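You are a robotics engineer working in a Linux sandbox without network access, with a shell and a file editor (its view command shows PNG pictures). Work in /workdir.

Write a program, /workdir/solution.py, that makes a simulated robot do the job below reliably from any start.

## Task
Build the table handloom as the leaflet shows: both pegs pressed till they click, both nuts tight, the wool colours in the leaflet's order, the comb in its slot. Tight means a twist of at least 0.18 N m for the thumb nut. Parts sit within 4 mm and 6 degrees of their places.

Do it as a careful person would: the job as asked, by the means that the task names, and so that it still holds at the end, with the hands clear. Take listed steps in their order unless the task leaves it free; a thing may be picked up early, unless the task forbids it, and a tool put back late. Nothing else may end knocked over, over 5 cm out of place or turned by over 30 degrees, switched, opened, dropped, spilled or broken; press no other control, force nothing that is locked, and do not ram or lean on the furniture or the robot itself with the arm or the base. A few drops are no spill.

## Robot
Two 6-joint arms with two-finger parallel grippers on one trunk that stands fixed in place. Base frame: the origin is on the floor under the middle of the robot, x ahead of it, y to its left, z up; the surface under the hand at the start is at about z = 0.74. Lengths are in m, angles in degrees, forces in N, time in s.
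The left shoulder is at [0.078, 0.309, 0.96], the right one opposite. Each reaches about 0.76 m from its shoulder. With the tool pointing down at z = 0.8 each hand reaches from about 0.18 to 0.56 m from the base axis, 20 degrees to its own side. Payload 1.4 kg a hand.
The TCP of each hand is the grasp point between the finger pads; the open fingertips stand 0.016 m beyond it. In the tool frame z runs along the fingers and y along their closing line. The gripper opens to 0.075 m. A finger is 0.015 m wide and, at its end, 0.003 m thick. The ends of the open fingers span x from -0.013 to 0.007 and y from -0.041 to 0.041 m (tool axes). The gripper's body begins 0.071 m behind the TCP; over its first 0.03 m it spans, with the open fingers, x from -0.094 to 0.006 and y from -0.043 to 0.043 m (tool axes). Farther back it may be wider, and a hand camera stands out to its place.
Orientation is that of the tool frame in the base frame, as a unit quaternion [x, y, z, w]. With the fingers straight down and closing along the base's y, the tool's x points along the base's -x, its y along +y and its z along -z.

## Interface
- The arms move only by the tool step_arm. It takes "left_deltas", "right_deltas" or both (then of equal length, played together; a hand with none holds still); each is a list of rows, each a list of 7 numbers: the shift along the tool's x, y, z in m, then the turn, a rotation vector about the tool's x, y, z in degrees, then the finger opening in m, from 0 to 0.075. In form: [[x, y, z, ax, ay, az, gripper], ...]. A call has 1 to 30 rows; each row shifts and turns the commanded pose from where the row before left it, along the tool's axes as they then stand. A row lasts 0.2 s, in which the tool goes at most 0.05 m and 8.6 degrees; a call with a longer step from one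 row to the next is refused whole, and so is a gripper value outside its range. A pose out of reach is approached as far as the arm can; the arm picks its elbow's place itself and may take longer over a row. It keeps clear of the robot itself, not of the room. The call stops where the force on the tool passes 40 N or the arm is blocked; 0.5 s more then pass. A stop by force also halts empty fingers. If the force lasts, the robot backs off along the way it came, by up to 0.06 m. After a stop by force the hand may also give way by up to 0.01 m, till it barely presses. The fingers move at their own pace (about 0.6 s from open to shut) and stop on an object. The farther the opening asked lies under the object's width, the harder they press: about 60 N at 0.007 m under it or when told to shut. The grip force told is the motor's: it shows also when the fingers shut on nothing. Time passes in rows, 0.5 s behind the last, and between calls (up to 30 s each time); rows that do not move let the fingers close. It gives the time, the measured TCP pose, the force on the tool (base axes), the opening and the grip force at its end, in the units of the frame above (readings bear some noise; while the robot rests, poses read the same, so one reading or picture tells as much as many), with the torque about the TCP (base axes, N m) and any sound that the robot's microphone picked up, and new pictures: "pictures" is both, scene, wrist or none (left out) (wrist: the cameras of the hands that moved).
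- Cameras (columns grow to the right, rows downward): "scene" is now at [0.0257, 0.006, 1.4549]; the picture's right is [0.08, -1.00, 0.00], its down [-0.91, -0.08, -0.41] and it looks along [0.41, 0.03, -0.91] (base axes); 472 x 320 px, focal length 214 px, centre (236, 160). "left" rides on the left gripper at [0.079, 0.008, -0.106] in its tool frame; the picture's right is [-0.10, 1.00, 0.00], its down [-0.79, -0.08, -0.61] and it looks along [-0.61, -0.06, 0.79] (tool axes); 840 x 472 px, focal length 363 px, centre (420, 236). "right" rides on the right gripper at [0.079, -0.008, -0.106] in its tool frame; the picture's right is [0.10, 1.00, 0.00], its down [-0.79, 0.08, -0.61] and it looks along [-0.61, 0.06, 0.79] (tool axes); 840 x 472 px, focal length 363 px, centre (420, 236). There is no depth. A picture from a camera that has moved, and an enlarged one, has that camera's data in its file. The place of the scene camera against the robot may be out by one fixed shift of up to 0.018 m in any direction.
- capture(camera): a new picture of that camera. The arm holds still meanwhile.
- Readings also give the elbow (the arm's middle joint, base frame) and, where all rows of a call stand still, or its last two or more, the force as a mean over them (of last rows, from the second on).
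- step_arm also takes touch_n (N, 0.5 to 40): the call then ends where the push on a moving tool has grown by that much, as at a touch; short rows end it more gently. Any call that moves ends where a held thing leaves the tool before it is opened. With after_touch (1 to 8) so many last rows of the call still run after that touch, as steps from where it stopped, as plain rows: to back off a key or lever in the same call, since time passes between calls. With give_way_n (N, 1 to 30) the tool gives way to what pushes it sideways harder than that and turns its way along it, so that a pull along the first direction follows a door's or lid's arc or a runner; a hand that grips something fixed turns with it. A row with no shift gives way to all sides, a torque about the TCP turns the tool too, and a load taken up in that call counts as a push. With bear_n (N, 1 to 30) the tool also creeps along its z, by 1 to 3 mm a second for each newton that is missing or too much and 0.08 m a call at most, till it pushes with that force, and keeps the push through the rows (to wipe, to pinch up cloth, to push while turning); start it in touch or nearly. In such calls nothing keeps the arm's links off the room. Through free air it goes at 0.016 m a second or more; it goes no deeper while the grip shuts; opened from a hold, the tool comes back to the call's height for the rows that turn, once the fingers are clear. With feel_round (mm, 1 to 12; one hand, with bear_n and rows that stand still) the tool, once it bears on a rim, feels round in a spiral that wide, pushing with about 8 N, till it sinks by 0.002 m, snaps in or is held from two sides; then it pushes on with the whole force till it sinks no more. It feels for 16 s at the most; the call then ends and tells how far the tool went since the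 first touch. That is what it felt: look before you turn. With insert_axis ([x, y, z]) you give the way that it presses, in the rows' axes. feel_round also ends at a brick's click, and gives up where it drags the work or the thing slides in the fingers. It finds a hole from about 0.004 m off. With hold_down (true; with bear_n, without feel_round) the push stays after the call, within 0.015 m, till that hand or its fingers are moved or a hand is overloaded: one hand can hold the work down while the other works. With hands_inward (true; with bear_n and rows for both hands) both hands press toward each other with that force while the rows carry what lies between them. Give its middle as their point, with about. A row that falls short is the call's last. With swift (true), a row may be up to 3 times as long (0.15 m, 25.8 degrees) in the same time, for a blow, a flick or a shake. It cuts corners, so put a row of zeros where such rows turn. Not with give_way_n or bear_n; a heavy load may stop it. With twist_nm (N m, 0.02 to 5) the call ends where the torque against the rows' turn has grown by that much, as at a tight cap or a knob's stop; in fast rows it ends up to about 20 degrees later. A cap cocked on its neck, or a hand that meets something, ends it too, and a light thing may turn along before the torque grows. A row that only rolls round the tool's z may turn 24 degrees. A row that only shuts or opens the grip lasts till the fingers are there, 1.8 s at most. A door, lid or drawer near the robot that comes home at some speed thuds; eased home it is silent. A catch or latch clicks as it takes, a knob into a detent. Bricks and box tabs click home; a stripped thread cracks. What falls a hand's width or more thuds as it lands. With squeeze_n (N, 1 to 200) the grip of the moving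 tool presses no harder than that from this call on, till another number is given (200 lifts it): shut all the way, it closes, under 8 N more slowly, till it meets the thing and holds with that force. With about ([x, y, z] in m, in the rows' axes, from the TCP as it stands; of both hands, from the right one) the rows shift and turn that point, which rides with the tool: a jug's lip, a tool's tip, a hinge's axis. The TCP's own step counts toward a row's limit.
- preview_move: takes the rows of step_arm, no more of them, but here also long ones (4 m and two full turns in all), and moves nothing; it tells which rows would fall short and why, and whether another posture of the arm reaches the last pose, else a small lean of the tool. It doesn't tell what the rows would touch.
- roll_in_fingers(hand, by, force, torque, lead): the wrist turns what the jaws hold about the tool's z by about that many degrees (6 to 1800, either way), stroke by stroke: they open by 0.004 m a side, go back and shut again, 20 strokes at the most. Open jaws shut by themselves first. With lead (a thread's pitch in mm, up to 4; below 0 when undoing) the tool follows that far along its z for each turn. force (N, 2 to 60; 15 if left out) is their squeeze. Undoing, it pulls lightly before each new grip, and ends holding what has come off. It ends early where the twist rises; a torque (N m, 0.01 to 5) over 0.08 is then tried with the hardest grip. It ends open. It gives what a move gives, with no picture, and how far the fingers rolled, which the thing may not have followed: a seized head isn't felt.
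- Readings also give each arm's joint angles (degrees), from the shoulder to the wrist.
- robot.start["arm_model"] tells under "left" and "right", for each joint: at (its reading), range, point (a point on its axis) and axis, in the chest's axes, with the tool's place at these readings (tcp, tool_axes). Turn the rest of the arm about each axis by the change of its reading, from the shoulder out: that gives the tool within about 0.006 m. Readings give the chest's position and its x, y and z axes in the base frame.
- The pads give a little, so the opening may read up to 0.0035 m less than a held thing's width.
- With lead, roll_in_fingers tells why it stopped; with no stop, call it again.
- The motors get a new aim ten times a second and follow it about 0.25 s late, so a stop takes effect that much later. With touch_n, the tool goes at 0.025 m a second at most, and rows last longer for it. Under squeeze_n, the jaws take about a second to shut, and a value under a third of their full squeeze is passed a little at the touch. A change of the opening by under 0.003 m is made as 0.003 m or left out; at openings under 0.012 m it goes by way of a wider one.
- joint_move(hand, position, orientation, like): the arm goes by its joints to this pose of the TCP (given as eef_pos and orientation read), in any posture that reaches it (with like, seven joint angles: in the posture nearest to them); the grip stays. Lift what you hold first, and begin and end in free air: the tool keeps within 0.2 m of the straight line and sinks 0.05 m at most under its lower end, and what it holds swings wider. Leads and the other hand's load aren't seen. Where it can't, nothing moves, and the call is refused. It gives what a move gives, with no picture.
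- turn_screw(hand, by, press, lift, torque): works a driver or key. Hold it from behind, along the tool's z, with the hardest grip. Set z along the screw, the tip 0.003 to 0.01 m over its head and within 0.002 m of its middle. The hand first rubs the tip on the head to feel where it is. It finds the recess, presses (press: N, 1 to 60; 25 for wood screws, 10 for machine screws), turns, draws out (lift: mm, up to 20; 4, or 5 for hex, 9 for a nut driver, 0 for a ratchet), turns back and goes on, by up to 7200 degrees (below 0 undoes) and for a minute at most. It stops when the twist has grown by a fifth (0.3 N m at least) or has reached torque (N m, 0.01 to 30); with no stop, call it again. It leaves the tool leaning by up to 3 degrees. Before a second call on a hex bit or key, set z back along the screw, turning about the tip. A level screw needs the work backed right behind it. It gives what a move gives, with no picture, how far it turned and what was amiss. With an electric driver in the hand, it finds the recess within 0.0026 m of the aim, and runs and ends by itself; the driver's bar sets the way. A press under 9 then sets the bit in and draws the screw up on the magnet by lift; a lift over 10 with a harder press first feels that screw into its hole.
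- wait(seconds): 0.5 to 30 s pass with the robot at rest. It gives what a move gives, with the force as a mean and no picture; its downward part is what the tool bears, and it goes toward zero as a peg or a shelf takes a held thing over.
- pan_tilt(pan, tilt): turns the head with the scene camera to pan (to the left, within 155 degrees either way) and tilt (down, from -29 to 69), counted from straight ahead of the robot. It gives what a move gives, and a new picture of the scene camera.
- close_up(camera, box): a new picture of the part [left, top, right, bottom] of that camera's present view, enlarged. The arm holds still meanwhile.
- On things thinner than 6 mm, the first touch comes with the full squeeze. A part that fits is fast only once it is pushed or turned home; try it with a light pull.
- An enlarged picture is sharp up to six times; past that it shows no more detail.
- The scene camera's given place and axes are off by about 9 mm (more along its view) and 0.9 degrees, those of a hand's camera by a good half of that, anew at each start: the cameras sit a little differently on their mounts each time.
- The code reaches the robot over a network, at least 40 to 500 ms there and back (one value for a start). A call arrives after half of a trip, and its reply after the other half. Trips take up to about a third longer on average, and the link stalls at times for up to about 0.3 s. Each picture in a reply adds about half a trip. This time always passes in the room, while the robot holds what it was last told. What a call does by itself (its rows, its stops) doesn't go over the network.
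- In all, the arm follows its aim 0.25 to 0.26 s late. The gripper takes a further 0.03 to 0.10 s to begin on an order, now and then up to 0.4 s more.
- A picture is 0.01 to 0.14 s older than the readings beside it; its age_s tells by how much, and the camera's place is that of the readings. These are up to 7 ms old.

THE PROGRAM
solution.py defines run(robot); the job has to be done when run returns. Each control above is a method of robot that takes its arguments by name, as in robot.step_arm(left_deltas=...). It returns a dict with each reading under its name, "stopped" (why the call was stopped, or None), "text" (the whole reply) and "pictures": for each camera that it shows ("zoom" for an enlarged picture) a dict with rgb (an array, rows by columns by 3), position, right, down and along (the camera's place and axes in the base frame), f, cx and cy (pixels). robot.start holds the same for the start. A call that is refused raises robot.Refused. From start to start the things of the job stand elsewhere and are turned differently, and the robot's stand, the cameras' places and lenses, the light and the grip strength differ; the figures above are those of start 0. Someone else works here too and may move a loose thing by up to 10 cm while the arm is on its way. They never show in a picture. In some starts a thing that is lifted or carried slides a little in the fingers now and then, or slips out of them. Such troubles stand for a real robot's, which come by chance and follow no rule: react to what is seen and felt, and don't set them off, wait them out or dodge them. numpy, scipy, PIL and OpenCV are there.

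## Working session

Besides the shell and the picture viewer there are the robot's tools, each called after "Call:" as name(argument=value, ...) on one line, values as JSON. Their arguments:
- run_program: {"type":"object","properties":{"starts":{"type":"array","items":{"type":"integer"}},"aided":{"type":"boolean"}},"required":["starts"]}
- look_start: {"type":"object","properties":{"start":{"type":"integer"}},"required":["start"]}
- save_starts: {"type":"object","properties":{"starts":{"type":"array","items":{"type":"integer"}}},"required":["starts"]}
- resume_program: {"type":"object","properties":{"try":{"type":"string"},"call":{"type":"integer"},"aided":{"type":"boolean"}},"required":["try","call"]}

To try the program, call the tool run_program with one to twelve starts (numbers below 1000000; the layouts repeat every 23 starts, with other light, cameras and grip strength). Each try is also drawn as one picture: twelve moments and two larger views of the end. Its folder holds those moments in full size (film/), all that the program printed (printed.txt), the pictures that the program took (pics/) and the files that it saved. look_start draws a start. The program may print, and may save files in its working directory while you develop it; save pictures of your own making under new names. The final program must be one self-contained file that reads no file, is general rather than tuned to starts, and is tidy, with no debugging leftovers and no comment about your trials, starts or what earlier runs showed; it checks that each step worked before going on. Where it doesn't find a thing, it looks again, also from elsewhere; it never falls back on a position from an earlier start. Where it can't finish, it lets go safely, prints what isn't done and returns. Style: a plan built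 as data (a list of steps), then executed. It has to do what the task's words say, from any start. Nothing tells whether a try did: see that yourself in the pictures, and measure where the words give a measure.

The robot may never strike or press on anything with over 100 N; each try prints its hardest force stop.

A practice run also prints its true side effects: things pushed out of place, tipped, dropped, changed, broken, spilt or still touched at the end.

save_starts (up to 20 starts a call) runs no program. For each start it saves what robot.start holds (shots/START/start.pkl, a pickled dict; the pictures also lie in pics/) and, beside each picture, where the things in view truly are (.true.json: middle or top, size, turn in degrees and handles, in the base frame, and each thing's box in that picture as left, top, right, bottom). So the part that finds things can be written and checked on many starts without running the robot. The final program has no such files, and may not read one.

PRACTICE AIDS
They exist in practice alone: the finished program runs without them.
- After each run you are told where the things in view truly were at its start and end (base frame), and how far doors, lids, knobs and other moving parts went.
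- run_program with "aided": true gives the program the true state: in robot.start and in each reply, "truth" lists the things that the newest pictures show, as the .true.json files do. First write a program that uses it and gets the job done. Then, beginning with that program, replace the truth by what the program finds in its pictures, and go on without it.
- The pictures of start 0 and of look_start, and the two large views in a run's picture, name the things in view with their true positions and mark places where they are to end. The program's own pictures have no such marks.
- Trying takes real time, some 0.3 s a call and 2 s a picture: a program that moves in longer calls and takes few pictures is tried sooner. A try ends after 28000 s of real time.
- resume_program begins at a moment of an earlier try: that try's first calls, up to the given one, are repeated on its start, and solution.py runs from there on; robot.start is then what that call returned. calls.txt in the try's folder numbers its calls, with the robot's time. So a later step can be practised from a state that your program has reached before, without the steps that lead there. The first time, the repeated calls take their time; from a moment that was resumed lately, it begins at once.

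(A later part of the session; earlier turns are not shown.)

View /workdir/v/a.jpg

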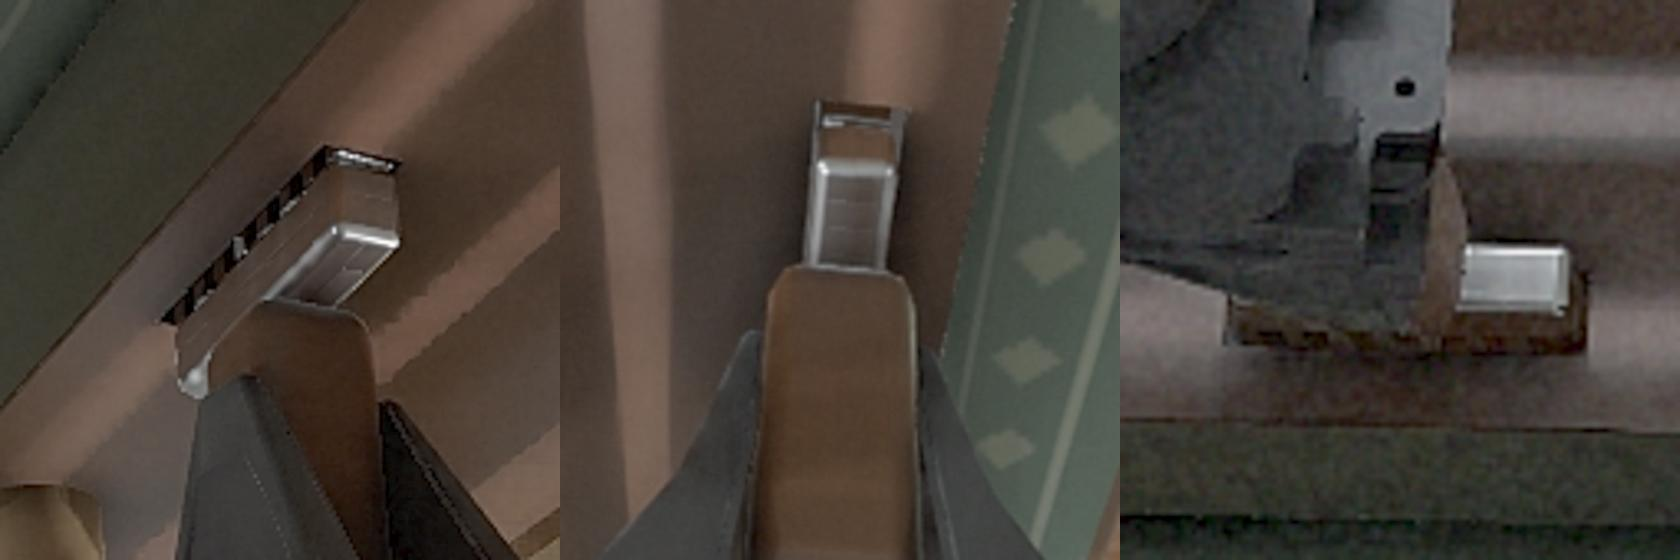

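```bash
cd /workdir && wc -l src/*.py dev/*.py && cat src/10_math.py src/40_arm.py
```

```text
   104 src/10_math.py
   242 src/20_shapes.py
   206 src/30_vision.py
    29 src/35_node.py
   235 src/40_arm.py
   162 src/50_world.py
   146 src/55_survey.py
   322 src/60_bench.py
   123 src/65_grips.py
   245 src/70_hands.py
   126 src/75_fitter.py
   292 src/80_builder.py
    33 src/90_plan.py
  2265 dev/_all.py
    10 dev/build.py
    20 dev/draw.py
    87 dev/dry.py
    24 dev/e1.py
    19 dev/e2.py
    12 dev/e3.py
    21 dev/e4.py
     4 dev/ed.py
    66 dev/fit.py
    43 dev/fitcomb.py
    73 dev/full.py
    45 dev/geo.py
    22 dev/guard.py
    68 dev/hooks.py
    50 dev/kin.py
     6 dev/lib.py
    43 dev/m1.py
    19 dev/m2.py
    47 dev/m3.py
    13 dev/m4.py
    29 dev/m5.py
    18 dev/m6.py
    47 dev/m7.py
    52 dev/m8.py
    34 dev/mot0.py
    19 dev/p1.py
    27 dev/p2.py
    22 dev/p3.py
    20 dev/p4.py
    48 dev/p5.py
    34 dev/p6.py
    29 dev/p7.py
    14 dev/p8.py
    26 dev/p9.py
     9 dev/t.py
    13 dev/tl.py
    24 dev/tlook.py
    12 dev/top.py
     9 dev/tr.py
    14 dev/truth.py
    22 dev/tsurvey.py
    16 dev/tw.py
    18 dev/tz.py
   180 dev/vis.py
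  5958 total
"""Builds the table handloom.

The arms read their own pose only roughly, so every part is found, measured in the fingers and
steered home by fitting its edges to pictures. The work is a list of steps (PLAN) that run() carries out.
"""
import contextlib
import itertools
import re

import cv2
import numpy as np
from scipy.spatial import ConvexHull
from scipy.spatial.transform import Rotation

TABLE = .74          # height of the table top; all poses are told in a frame that has it level there
TRAY = .006          # height of a tray's floor over the table
X, Y, UP = np.eye(3)
SAME = np.eye(4)


class Trouble(Exception):
    """A step did not come out as it should."""


class Missing(Trouble):
    """A part is not where it was believed to be."""

    def __init__(self, part):
        super().__init__(f'the {part.name} is not where it was')
        self.part = part


# ---------------------------------------------------------------- poses

def unit(v):
    v = np.asarray(v, float)
    return v / np.maximum(np.linalg.norm(v, axis=-1, keepdims=True), 1e-12)


def skew(v):
    return np.array([[0, -v[2], v[1]], [v[2], 0, -v[0]], [-v[1], v[0], 0]])


def rot(v):
    return cv2.Rodrigues(np.array(v, float))[0]


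def rotvec(R):
    return Rotation.from_matrix(R).as_rotvec()


def pose(R=np.eye(3), p=(0, 0, 0)):
    T = np.eye(4)
    T[:3, :3], T[:3, 3] = R, p
    return T


def shift(x=0., y=0., z=0.):
    return pose(p=(x, y, z))


def turn(axis, degrees):
    return pose(rot(np.eye(3)['xyz'.index(axis)] * np.radians(degrees)))


def inv(T):
    return pose(T[:3, :3].T, -T[:3, :3].T @ T[:3, 3])


def apply(T, P):
    return np.asarray(P, float) @ T[:3, :3].T + T[:3, 3]


def nudge(T, e, pivot=None):
    """T shifted by e[:3] and turned by e[3:] about the pivot (its own origin if none), in the outer axes."""
    R, pivot = rot(e[3:]), T[:3, 3] if pivot is None else pivot
    return pose(R @ T[:3, :3], pivot + R @ (T[:3, 3] - pivot) + e[:3])


def gap(A, B):
    """The nudge that takes pose A to pose B."""
    return np.r_[B[:3, 3] - A[:3, 3], rotvec(B[:3, :3] @ A[:3, :3].T)]


def norm(v):
    return float(np.linalg.norm(v))


def angle(a, b):
    return float(np.degrees(np.arccos(np.clip(unit(a) @ unit(b), -1, 1))))


def between(A, B, step, degrees):
    """Poses on the straight way from A (left out) to B."""
    e = gap(A, B)
    n = int(max(1, np.ceil(norm(e[:3]) / step), np.ceil(np.degrees(norm(e[3:])) / degrees)))
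    return [nudge(A, e * (i + 1) / n) for i in range(n)]


def hand_pose(yaw, pitch, p):
    """Fingers pointing down at p, then pitched forward and yawed."""
    return shift(*p) @ turn('z', yaw) @ turn('y', 180 - pitch)


# ---------------------------------------------------------------- arms

def spin(axis, a):
    """Rotation matrices about one axis for an array of angles."""
    K, a = skew(np.eye(3)[axis]), np.asarray(a)[..., None, None]
    return np.eye(3) + np.sin(a) * K + (1 - np.cos(a)) * (K @ K)


def run_rows(robot, **arguments):
    """A call of step_arm in which a row that falls short counts as a stop."""
    reply = robot.step_arm(**arguments)
    short = re.search('out of reach.*', reply['text'])
    return dict(reply, stopped=reply['stopped'] or short and short[0])


class Kinematics:
    """An arm's angles: swing, shoulder, elbow, wrist pitch, wrist yaw and roll."""

    AHEAD = np.array([[0, 0, 1], [0, 1, 0], [-1, 0, 0.]])   # the tool's axes with the hand level and pointing ahead

    def __init__(self, model, chest):
        point, axis = np.array(model['point']) + chest, np.array(model['axis'])
        tcp, tool = np.array(model['tcp']) + chest, np.array(model['tool_axes'])
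        self.root = np.r_[point[0, :2], point[1, 2]]
        self.lead = norm(point[1] - self.root)
        self.upper, self.fore = norm(point[3] - point[1]), norm(point[4] - point[3])
        self.crook = np.radians(model['at'][3] - angle(point[3] - point[1], point[4] - point[3]))
        self.neck = norm(np.cross(point[5] - point[4], axis[5]))
        self.wrist = np.array([(point[6] - tcp) @ tool[0], 0, (point[5] - tcp) @ tool[2]])
        self.limits = np.radians(np.array(model['range'])[[0, 1, 3, 4, 5, 6]])
        self.limits[0] = np.sort(self.limits[0] * axis[0, 2])
        self.limits[4] -= np.pi / 2

    def angles(self, T):
        """The angles for a stack of poses; not a number where a pose is out of reach."""
        T = np.asarray(T)
        W = T[..., :3, :3] @ self.wrist + T[..., :3, 3] - self.root
        swing = np.arctan2(W[..., 1], W[..., 0])
        R = spin(2, -swing) @ T[..., :3, :3] @ self.AHEAD.T
        dip, yaw = np.arctan2(-R[..., 2, 0], R[..., 0, 0]), np.arcsin(np.clip(R[..., 1, 0], -1, 1))
        roll = np.arctan2(-R[..., 1, 2], R[..., 1, 1])
        out = np.hypot(W[..., 0], W[..., 1]) - self.lead - self.neck * np.cos(dip)
        high = W[..., 2] + self.neck * np.sin(dip)
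        c = (out ** 2 + high ** 2 - self.upper ** 2 - self.fore ** 2) / (2 * self.upper * self.fore)
        bend = np.arccos(np.where(np.abs(c) < 1, c, np.nan))
        shoulder = np.arctan2(out, high) - np.arctan2(self.fore * np.sin(bend), self.upper + self.fore * c)
        elbow = bend + self.crook
        return np.stack([swing, shoulder, elbow, dip + np.pi / 2 - shoulder - elbow, yaw, roll], -1)

    def chain(self, q):
        """The tool's pose, and a point on and the direction of each joint's axis."""
        S = rot(UP * q[0])
        ahead, side = S[:, 0], S[:, 1]
        lean = lambda a: ahead * np.sin(a) + UP * np.cos(a)
        dip = q[1] + q[2] + q[3] - np.pi / 2
        shoulder = self.root + self.lead * ahead
        elbow = shoulder + self.upper * lean(q[1])
        neck = elbow + self.fore * lean(q[1] + q[2] - self.crook)
        wrist = neck + self.neck * lean(dip + np.pi / 2)
        R = S @ rot((0, dip, 0)) @ rot((0, 0, q[4])) @ rot((q[5], 0, 0)) @ self.AHEAD
        points = np.array([self.root, shoulder, elbow, neck, wrist, wrist])
        return pose(R, wrist - R @ self.wrist), points, np.array([UP, side, side, side, lean(dip), R[:, 2]])

    def strain(self, T):
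        """How awkward poses are: nought well inside the joints' ranges, endless outside them."""
        q = self.angles(T)
        room = np.degrees(np.minimum(q - self.limits[:, 0], self.limits[:, 1] - q))
        room[..., 2] = np.minimum(room[..., 2], np.degrees(q[..., 2] - self.crook) - 20)
        cost = (np.clip(1 - room / (30, 25, 35, 16, 35, 25), 0, None) ** 2).sum(-1)
        return np.where((room > 4).all(-1), cost, np.inf)


class Arm(Node):
    """One arm: its moves, and a running estimate of how far its hand truly is from its readings."""

    # spreads of the joints' offsets, of a shift and turn of the whole arm, and of the part that changes as it moves
    SPREAD = np.r_[np.radians([1, 1.2, 1.5, 2.5, 2.5, 2.5]), [.016] * 3, np.radians([1] * 3), [.0035] * 3, np.radians([.7] * 3)]
    STIFFNESS = np.array([70, 60, 60, 10, 10, 10])   # of the joints, in N m for each radian
    LIMB = Shape().box((-.04, .04), (-.04, .04), (-.13, .13), False)
    JOINT = Shape().box((-.04, .04), (-.04, .04), (-.04, .04), False)
    WRIST = Shape().box((-.04, .04), (-.04, .04), (-.04, .04), False).box((-.055, .02), (-.035, .035), (.04, .115), False)

    def __init__(self, robot, side):
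        self.robot, self.side, self.sign = robot, side, 1 if side == 'left' else -1
        self.kin = Kinematics(robot.start['arm_model'][side], np.array(robot.start['chest position']))
        self.bias, self.cov = np.zeros(18), np.diag(self.SPREAD ** 2)
        self.read, self.shapes = None, {}
        self.held, self.grasped = None, 0.   # the part in the fingers, and their opening when they had shut on it
        self.exit = []                       # the poses to back out through, should the work in hand fail
        self.note(robot.start)
        self.opening, self.aim = min(self.width, .075), self.read
        self.lens = Lens(robot, side, robot.start['pictures'][side], self)
        self.home = hand_pose(0, 0, (.19, self.sign * .53, .97))

    # What the arm knows of itself

    def note(self, reply):
        if self.side + '_eef_pos' not in reply:
            return
        read = pose(Rotation.from_quat(reply[self.side + '_orientation']).as_matrix(), reply[self.side + '_eef_pos'])
        if self.read is not None:
            keep = self.kept(read)
            fade = np.r_[np.ones(12), np.full(6, keep)]
            self.bias = self.bias * fade
            self.cov = self.cov * np.outer(fade, fade) + np.diag((1 - fade ** 2) * self.SPREAD ** 2)
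        self.read, self.width = read, reply[self.side + '_gripper_width']
        self.force, self.torque = (np.array(reply[self.side + key]) for key in ('_ft_force', '_torque'))

    def kept(self, read):
        e = gap(self.read, read)
        return np.exp(-norm(e[:3]) / .15 - norm(e[3:]) / 1.)

    def basis(self, read):
        """How the hand's error at these readings follows from the bias."""
        q = self.kin.angles(read)
        _, points, axes = self.kin.chain(np.nan_to_num(q, nan=.5))
        joints = np.vstack([np.cross(axes, read[:3, 3] - points).T, axes.T])
        whole = np.eye(6)
        whole[:3, 3:] = -skew(read[:3, 3] - (.45, 0, .85))
        return np.hstack([joints, whole, np.eye(6)])

    @property
    def rel(self):
        """Where the hand is believed to be."""
        return nudge(self.read, self.basis(self.read) @ self.bias)

    @property
    def holding(self):
        return self.width > min(self.grasped - .004, .012)

    def reading_for(self, T):
        read = T
        for _ in range(2):
            read = nudge(T, -self.basis(read) @ (self.bias * np.r_[np.ones(12), np.full(6, self.kept(read))]))
        return read

    def doubt(self):
        """A square root of the covariance of the hand's pose."""
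        B = self.basis(self.read)
        return np.linalg.cholesky(B @ self.cov @ B.T + np.diag([.0012 ** 2] * 3 + [.003 ** 2] * 3))

    def learn(self, root, x, cov):
        """Takes in that the hand was seen off by root @ x, with that covariance of x."""
        B = self.basis(self.read)
        self.cov[12:, 12:] += np.diag([.0012 ** 2] * 3 + [.003 ** 2] * 3)
        prior = root @ root.T
        gain = self.cov @ B.T @ np.linalg.inv(prior)
        self.bias = self.bias + gain @ root @ x
        self.cov = self.cov - gain @ (prior - root @ cov @ root.T) @ gain.T

    def strain(self, T):
        """How awkward true poses of the hand are."""
        error = self.basis(self.read) @ (self.bias * np.r_[np.ones(12), np.zeros(6)])
        read = np.array(T)
        read[..., :3, :3] = rot(-error[3:]) @ read[..., :3, :3]
        read[..., :3, 3] -= error[:3]
        return self.kin.strain(read)

    def gripper(self, width=None, camera=True):
        key = round(self.width if width is None else width, 3), camera
        if key not in self.shapes:
            self.shapes[key] = gripper_shape(*key)
        return self.shapes[key]

    def limbs(self, T):
        """Boxes round the upper arm, the forearm and the wrist."""
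        q = self.kin.angles(T)
        if np.isnan(q).any():
            return []
        _, p, axes = self.kin.chain(q)
        out = []
        for a, b in ((p[1], p[2]), (p[2], p[3])):
            z = unit(b - a)
            out.append((self.LIMB, pose(np.c_[np.cross(axes[1], z), axes[1], z], (a + b) / 2)))
        R = np.c_[np.cross(axes[3], axes[4]), axes[3], axes[4]]
        return out + [(self.JOINT, pose(R, p[3])), (self.WRIST, pose(R, p[4]))]

    # Moves

    def rows(self, reads, step=.035, degrees=7.):
        """The rows that take the command through these readings."""
        out = []
        for target in reads:
            for T in between(self.aim, target, step, degrees):
                D = inv(self.aim) @ T
                out.append([float(v) for v in (*D[:3, 3], *np.degrees(rotvec(D[:3, :3])), self.opening)])
                self.aim = T
        return out

    def still(self, count=1):
        return [[0.] * 6 + [float(self.opening)]] * count

    def send(self, rows, free=False, **options):
        for i in range(0, len(rows), 30):
            reply = run_rows(self.robot, **{self.side + '_deltas': rows[i:i + 30]}, **options)
            if reply['stopped']:
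                break
        self.after(reply, free)
        return reply

    def after(self, reply, free=False):
        """Takes in a reply. The aim is where the hand would rest if nothing touched it."""
        self.note(reply)
        e = gap(self.aim, self.read)
        self.aim = self.read if reply['stopped'] else nudge(self.aim, e * (.6 if norm(e[:3]) < .004 else .9) * free)

    def follow(self, poses, step=.035, degrees=7., free=True, **options):
        """Moves the hand through these true poses."""
        return self.send(self.rows([self.reading_for(T) for T in poses], step, degrees), free, **options)

    def settle(self, T, within=.001, tries=4, point=SAME):
        """Brings the hand to T, making up for what it trails behind its command. What counts is a point that it carries."""
        for _ in range(tries):
            reply = self.follow([T], .012, 3.)
            e = gap(self.T @ point, T @ point)
            if reply['stopped'] or norm(e[:2]) < within and abs(e[2]) < 2.5 * within:
                break
        return reply

    def pressing(self, T, point, force):
        """The command with which the hand, held at T by what it touches, presses at that point with that force and no twist."""
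        read = self.reading_for(T)
        q = self.kin.angles(read)
        rest, points, axes = self.kin.chain(q)
        pushed = self.kin.chain(q + np.cross(axes, point - T[:3, 3] + read[:3, 3] - points) @ force / self.STIFFNESS)[0]
        return read if np.isnan(q).any() else nudge(read, gap(rest, pushed))

    def press(self, T, point, force, step=.008):
        return self.send(self.rows([self.pressing(T, point, force)], step, 2.) + self.still(2))

    def grip(self, opening, **options):
        self.opening = opening
        return self.send(self.still(3), **options)
```

```bash
cd /workdir && cat src/60_bench.py
```

```text
# ---------------------------------------------------------------- the bench

class Obstacles:
    """What an arm has to keep clear of."""

    def __init__(self, entries):
        self.entries = entries
        self.middles = np.array([apply(T, shape.middle) for shape, T in entries])
        self.radii = np.array([shape.radius for shape, _ in entries])

    def clearance(self, bodies, enough=.03, least=-1.):
        """How far the bodies are from all of them, told only between the least and what is enough."""
        room = enough
        for shape, T in bodies:
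            apart = np.linalg.norm(self.middles - apply(T, shape.middle), axis=1) - self.radii - shape.radius
            for i in np.flatnonzero(apart < room):
                room = min(room, clearance(shape, T, *self.entries[i]))
                if room < least:
                    return room
        return room


class Route:
    """A search for a way by the joints: trees of free moves grow from both of its ends till they meet."""

    WEIGHTS = np.array([3, 3, 2.5, 1.3, 1.3, .8])

    def __init__(self, arm, goal, room, rng):
        self.kin, self.room, self.rng = arm.kin, room, rng
        self.margin = self.grace = 0.
        self.poses = np.array([arm.T, goal])
        self.ends = self.kin.angles(np.array([arm.read, arm.reading_for(goal)]))
        self.rooms = np.array([room(T) for T in self.poses])
        self.offsets = [gap(self.kin.chain(q)[0], T) for q, T in zip(np.nan_to_num(self.ends), self.poses)]

    def apart(self, a, b):
        return np.linalg.norm((np.asarray(a) - b) * self.WEIGHTS, axis=-1)

    def hand(self, q):
        shares = self.apart(self.ends[::-1], q) + 1e-9
        return nudge(self.kin.chain(q)[0], shares @ self.offsets / shares.sum())

    def steps(self, a, b):
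        return np.linspace(a, b, int(self.apart(a, b) / .12) + 2)[1:]

    def clear(self, q):
        """Whether the arm has the margin of room at these angles. Near a tight end less will do, for the length of the grace."""
        T = self.hand(q)
        away = np.maximum(np.linalg.norm(self.poses[:, :3, 3] - T[:3, 3], axis=1) - self.grace, 0)
        needed = min(self.margin, *(self.rooms - .002 + .12 * away))
        return self.room(T, needed) >= needed

    def free(self, a, b):
        return all(self.clear(q) for q in self.rng.permutation(self.steps(a, b)))

    def grow(self, tree, target, most):
        """Extends the nearest branch toward the target by that many steps at most, and returns it."""
        branch = tree[np.argmin(self.apart([branch[-1] for branch in tree], target))]
        for q in itertools.takewhile(self.clear, self.steps(branch[-1], target)[:most]):
            branch = branch + [q]
            tree.append(branch)
        return branch

    def target(self):
        """Angles somewhere beside the straight way, rather above it."""
        share, scatter = np.clip(self.rng.uniform(-.3, 1.3), 0, 1), self.rng.uniform(.02, .16)
        while True:
            T = self.kin.chain(self.ends[0] + share * (self.ends[1] - self.ends[0]))[0]
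            T = nudge(T, scatter * self.rng.normal((-.3, 0, .6, 0, 0, 0), (1, 1, 1, 3, 3, 3)))
            if np.isfinite(self.kin.strain(T)):
                return self.kin.angles(T)
            share, scatter = self.rng.uniform(), self.rng.uniform(.02, .3)

    def shorten(self, way):
        for _ in range(40):
            i, j = np.sort(self.rng.integers(len(way), size=2))
            if self.apart(way[i:j], way[i + 1:j + 1]).sum() > self.apart(way[i], way[j]) + .05 and self.free(way[i], way[j]):
                way = np.vstack([way[:i + 1], self.steps(way[i], way[j]), way[j + 1:]])
        return way

    def find(self, margin, grace):
        self.margin, self.grace, trees = margin, grace, [[[q]] for q in self.ends]
        if np.isnan(self.ends).any():
            return [self.poses[1]]
        if self.free(*self.ends):
            return [self.hand(q) for q in self.steps(*self.ends)]
        for nth in range(500):
            one = self.grow(trees[nth % 2], self.target(), 5)
            two = self.grow(trees[1 - nth % 2], one[-1], None)
            if self.apart(one[-1], two[-1]) < 1e-6:
                way = np.array(one[:-1] + two[::-1])[::-1 if nth % 2 else 1]
                return [self.hand(q) for q in self.shorten(way)[1:]]
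        return None


class Bench:
    """The robot with its picture of the work: it looks, and it moves the hands clear of things."""

    TRUNK = Shape().box((-.2, .08), (-.07, .07), (.5, 1.6), False).box((-.2, .14), (-.45, .45), (.5, .9), False)
    LEAFLET = Shape().solid(corners((.70, .9), (-.36, .2), (TABLE,)) + corners((.76, .9), (-.36, .2), (1.1,)), False)

    def __init__(self, robot, kit):
        self.robot, self.rng = robot, np.random.default_rng(0)
        self.arms = [Arm(robot, side) for side in ('left', 'right')]
        self.parts = [Part(*entry) for entry in kit]
        self.base = self.parts[0]
        self.head = self.survey = None
        self.edge = 0.   # how far ahead the table begins
        self.furniture = [(self.TRUNK, SAME), (self.LEAFLET, SAME)]

    def other(self, arm):
        return self.arms[arm is self.arms[0]]

    @property
    def known(self):
        return [part for part in self.parts if all(node.rel is not None for node in part.line())]

    # Looking

    def screens(self, lens):
        """What may stand between a camera and a part."""
        out = [(part, part.shape, SAME, .0005 if part.fitted else .001) for part in self.known]
        for arm in self.arms:
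            own = lens.parent is arm
            out.append((arm, arm.gripper(camera=not own), SAME, .0008 if own else .003))
            out += [(arm, shape, inv(arm.T) @ T, 0) for shape, T in arm.limbs(arm.T)[:2 if own else 4]]
        return out

    def match(self, views, wanted=()):
        """Fits all known parts to the views; wanted ones that fit poorly are sought a little farther off."""
        pairs = [(view, part) for view in views for part in self.known if view.lens.shows(view, part)]
        match = Match(pairs, self.screens)
        for part in wanted:
            (count, share), rel = match.share(part), part.rel
            if match.doubts(part) and match.seek(part):
                second = Match(pairs, self.screens)
                if second.share(part)[1] > share + .05 and np.prod(second.share(part)) > .9 * count * share:
                    match = second
                else:
                    part.rel = rel
        return match

    def look(self, views, *wanted):
        """Fits what the views show. If the wanted parts are among it, the fit is taken over and returned."""
        match = self.match(views, wanted)
        if all(match.sees(part) for part in wanted):
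            return match.accept()
        return None

    def take_stock(self):
        """Finds the parts on the table. They set the head's camera right, as they all lie level."""
        for arm in self.arms:
            self.travel(arm, arm.home)
        self.head = Lens(self.robot, 'scene', self.robot.pan_tilt(pan=0, tilt=58)['pictures']['scene'])
        self.survey = Survey(self.head)
        for part in self.parts:
            part.lose()
        for part in self.parts:
            self.survey.find(part, self.known, self.screens)
        if self.base not in self.known:
            raise Trouble('the base is not to be seen')
        self.head.root = spread(5, .4)
        for part in self.known:
            part.put(None, part.T, (20, 20, .5), (.3, .3, 2), part.middle)
        Match([(self.survey.view, part) for part in self.known], None, (6, 4, 3, 2, 2, 2)).accept()
        for part in self.known:
            part.lay(part.T)
        self.head.root = Node.root
        self.edge = self.survey.near_edge(self.base.middle[1])
        beside = min(part.middle[1] for part in self.known) - .09
        self.furniture[2:] = [(Shape().box((.3, .75), (beside - .3, beside), (TABLE, TABLE + .06), False), SAME)]

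    def watch(self, arm, focus, eye, coming=()):
        """Sets the hand where its camera sees the focus from another side than that eye, clear of the other hand's poses to come."""
        other = self.other(arm)
        coming = list(coming) or [other.T]
        poses = [hand_pose(yaw, pitch, focus) @ shift(x, 0, -z) for yaw in range(-180, 180, 15) for pitch in range(-20, 80, 10)
                 for x, z in ((0, .08), (-.03, .11), (0, .14), (0, .2), (.02, .26))]
        x, y, z = apply(inv(arm.T), focus)
        staying = [arm.T] * int(.05 < z < .27 and -.03 < x < .02 and abs(y) < .06)
        poses = np.array(staying + poses)
        eyes = (poses @ arm.lens.rel)[:, :3, 3]
        sights, distances = unit(eyes - focus), np.linalg.norm(eyes - focus, axis=1)
        costs = arm.strain(poses) + (sights @ unit(eye - focus)) ** 2 + 3 * (sights[:, 2] - .45) ** 2 + 3 * distances
        costs[:len(staying)] -= .4
        bodies = [body for T in coming for body in self.bodies(other, T, min(other.width + .02, .075))]
        obstacles, cloud = Obstacles(self.fixtures() + bodies), focus + np.array(corners((-.012, .012), (-.012, .012), (0, .015)))
        screens = self.fixtures() + [(other.gripper(), coming[-1])] + other.limbs(coming[-1])
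        found = []
        for i in np.argsort(costs):
            if costs[i] >= min([9] + [cost + .2 for cost, _ in found]):
                break
            if self.room(arm, poses[i], obstacles, .02) >= .02:
                hidden = np.zeros(len(cloud), bool)
                for shape, T in screens + arm.limbs(poses[i])[:2]:
                    hidden |= shape.hides(apply(inv(T), cloud), apply(inv(T), eyes[i]), -.001)
                found.append((costs[i] + 2 * hidden.mean(), i))
        for _, i in sorted(found)[:3]:
            path = self.route(arm, poses[i])
            if path:
                return self.check(arm, arm.follow(path))
        self.travel(arm, arm.home)

    def examine(self, part, poses):
        """Looks from near by whether the part lies in one of these poses, level or leaning, and notes the one that suits best."""
        part.lay(poses[0])
        focus = part.middle
        arm = self.arms[int(focus[1] < 0)]
        self.watch(arm, focus + UP * .01, self.head.T[:3, 3])
        views = [arm.lens.view(part.points, .06), self.head.view(part.points, .03)]
        part.lose()
        self.look([arm.lens.view(), views[1]])
        best = .66, None
        for T, tilt in itertools.product(poses, (.4, 6)):
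            part.lay(T, 4 + tilt, 6, tilt)
            match = Match([(view, part) for view in views], self.screens)
            shares = [share for count, share in match.quality if count >= 20]
            best = max(best, (sum(shares) / max(len(shares), 1) - .01 * tilt, match.poses(match.x)[part]), key=lambda b: b[0])
        part.lose()
        if best[1] is not None:
            part.lay(best[1], 3, 3, 1.5)

    def find(self, part, survey):
        """Examines the likeliest places that the survey shows for a part that may lie any way."""
        guesses = [guess for way in survey.guesses(part, self.known, self.screens) for guess in way[:3] if guess[0] > .3]
        poses = [T for _, T, _ in sorted(guesses, key=lambda guess: -guess[0])]
        for _ in range(3):
            if poses and part.rel is None:
                near = [norm(apply(T, part.shape.middle) - apply(poses[0], part.shape.middle)) < .05 for T in poses]
                self.examine(part, list(itertools.compress(poses, near))[:8])
                poses = [T for T, tried in zip(poses, near) if not tried]

    def search(self):
        """With the hands out of the way, looks which parts have moved. Lost ones are sought from the head, then from both sides."""
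        for arm in self.arms:
            self.travel(arm, arm.home)
        self.survey, lost = Survey(self.head), lambda: [part for part in self.parts if part.rel is None]
        match = self.match([self.survey.view])
        loose = [part for part in self.known if not part.fitted and part is not self.base]
        if match.misses(self.base, .55):
            if not self.survey.find(self.base, []):
                raise Trouble('the base is not to be seen')
            match = self.look([self.survey.view])
        for part in loose:
            if match.misses(part, .55):
                part.lose()
        for part in lost():
            self.find(part, self.survey)
        for (yaw, pitch, x, y), arm in itertools.product(((-70, 15, .47, .32), (0, 0, .3, .4), (-20, 30, .42, .15)), self.arms):
            if lost():
                self.travel(arm, hand_pose(yaw * arm.sign, pitch, (x, y * arm.sign, .95)))
                self.look([arm.lens.view()])
                survey = Survey(arm.lens, arm.lens.picture())
                for part in lost():
                    self.find(part, survey)
                self.travel(arm, arm.home)

    def know_hand(self, arm):
        """Finds where the hand's camera sits from how it sees the fingers, then how far the hand is off its readings."""
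        own = [part.middle for part in self.known if part.middle[1] * arm.sign > self.base.middle[1] * arm.sign + .15]
        y = np.mean(own, 0)[1] if own else .3 * arm.sign
        self.travel(arm, hand_pose(0, 10, (.4, y, .88)))
        view, fingers = arm.lens.view(), Part('fingers', shape=finger_outline(arm.width))
        fingers.put(arm, arm.T, 0, 0)
        Match([(view, fingers)]).accept()
        arm.lens.root = Node.root
        self.look([view])
        x, y, _ = self.base.middle
        self.travel(arm, hand_pose(-25 * arm.sign, 25, (min(x - .1, .46), y + .07 * arm.sign, .87)))
        self.look([arm.lens.view()], self.base)

    # Moving about

    def fixtures(self, *spared):
        """Shapes and poses of all that stands still."""
        return [(part.shape, part.T) for part in self.known if part not in spared and not part.carrier] + self.furniture

    @staticmethod
    def bodies(arm, T, width=None):
        """Shapes and poses of the hand at T, what it holds and its arm."""
        return [(arm.gripper(width), T)] + ([(arm.held.shape, T @ arm.held.rel)] if arm.held else []) + arm.limbs(T)[1:]

    def obstacles(self, arm):
        other = self.other(arm)
        return Obstacles(self.fixtures() + self.bodies(other, other.T) + other.limbs(other.T)[:1])

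    def room(self, arm, T, obstacles, least=-1.):
        """How much room the arm has at T on its way. What it holds has to stay over the table."""
        bodies = self.bodies(arm, T)
        height = min(apply(U, shape.skin)[:, 2].min() for shape, U in bodies) - TABLE - .02
        over_table = apply(T @ arm.held.rel, arm.held.shape.middle)[0] - self.edge - .03 if arm.held else np.inf
        return min(height, over_table, obstacles.clearance(bodies, least=least))

    def route(self, arm, goal):
        """Poses on a free way to the goal, or None if there is none."""
        obstacles = self.obstacles(arm)
        route = Route(arm, goal, lambda T, least=-1.: self.room(arm, T, obstacles, least), self.rng)
        return route.find(.022, 0) or route.find(.02, .05) or route.find(.012, .1)

    def travel(self, arm, goal):
        if norm(gap(arm.T, goal) * (1, 1, 1, .2, .2, .2)) < .01:
            return
        other = self.other(arm)
        idle = not (other.held or other.grasped) and norm(gap(other.T, other.home)[:3]) > .05
        crowded = idle and Obstacles(self.bodies(other, other.T)).clearance(self.bodies(arm, goal)) < .03
        path = None if crowded else self.route(arm, goal)
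        if path is None and idle:
            other.follow(self.route(other, other.home) or [other.T])
            path = self.route(arm, goal)
        if path is None:
            raise Trouble(f'the {arm.side} hand has no free way')
        self.check(arm, arm.follow(path))

    @staticmethod
    def check(arm, reply):
        """Makes sure that a move ran to its end and that the hand still holds what it held."""
        if arm.held and not arm.holding:
            raise Missing(arm.held)
        if reply['stopped']:
            raise Trouble(f'the {arm.side} arm was stopped: {reply["stopped"]}')
```

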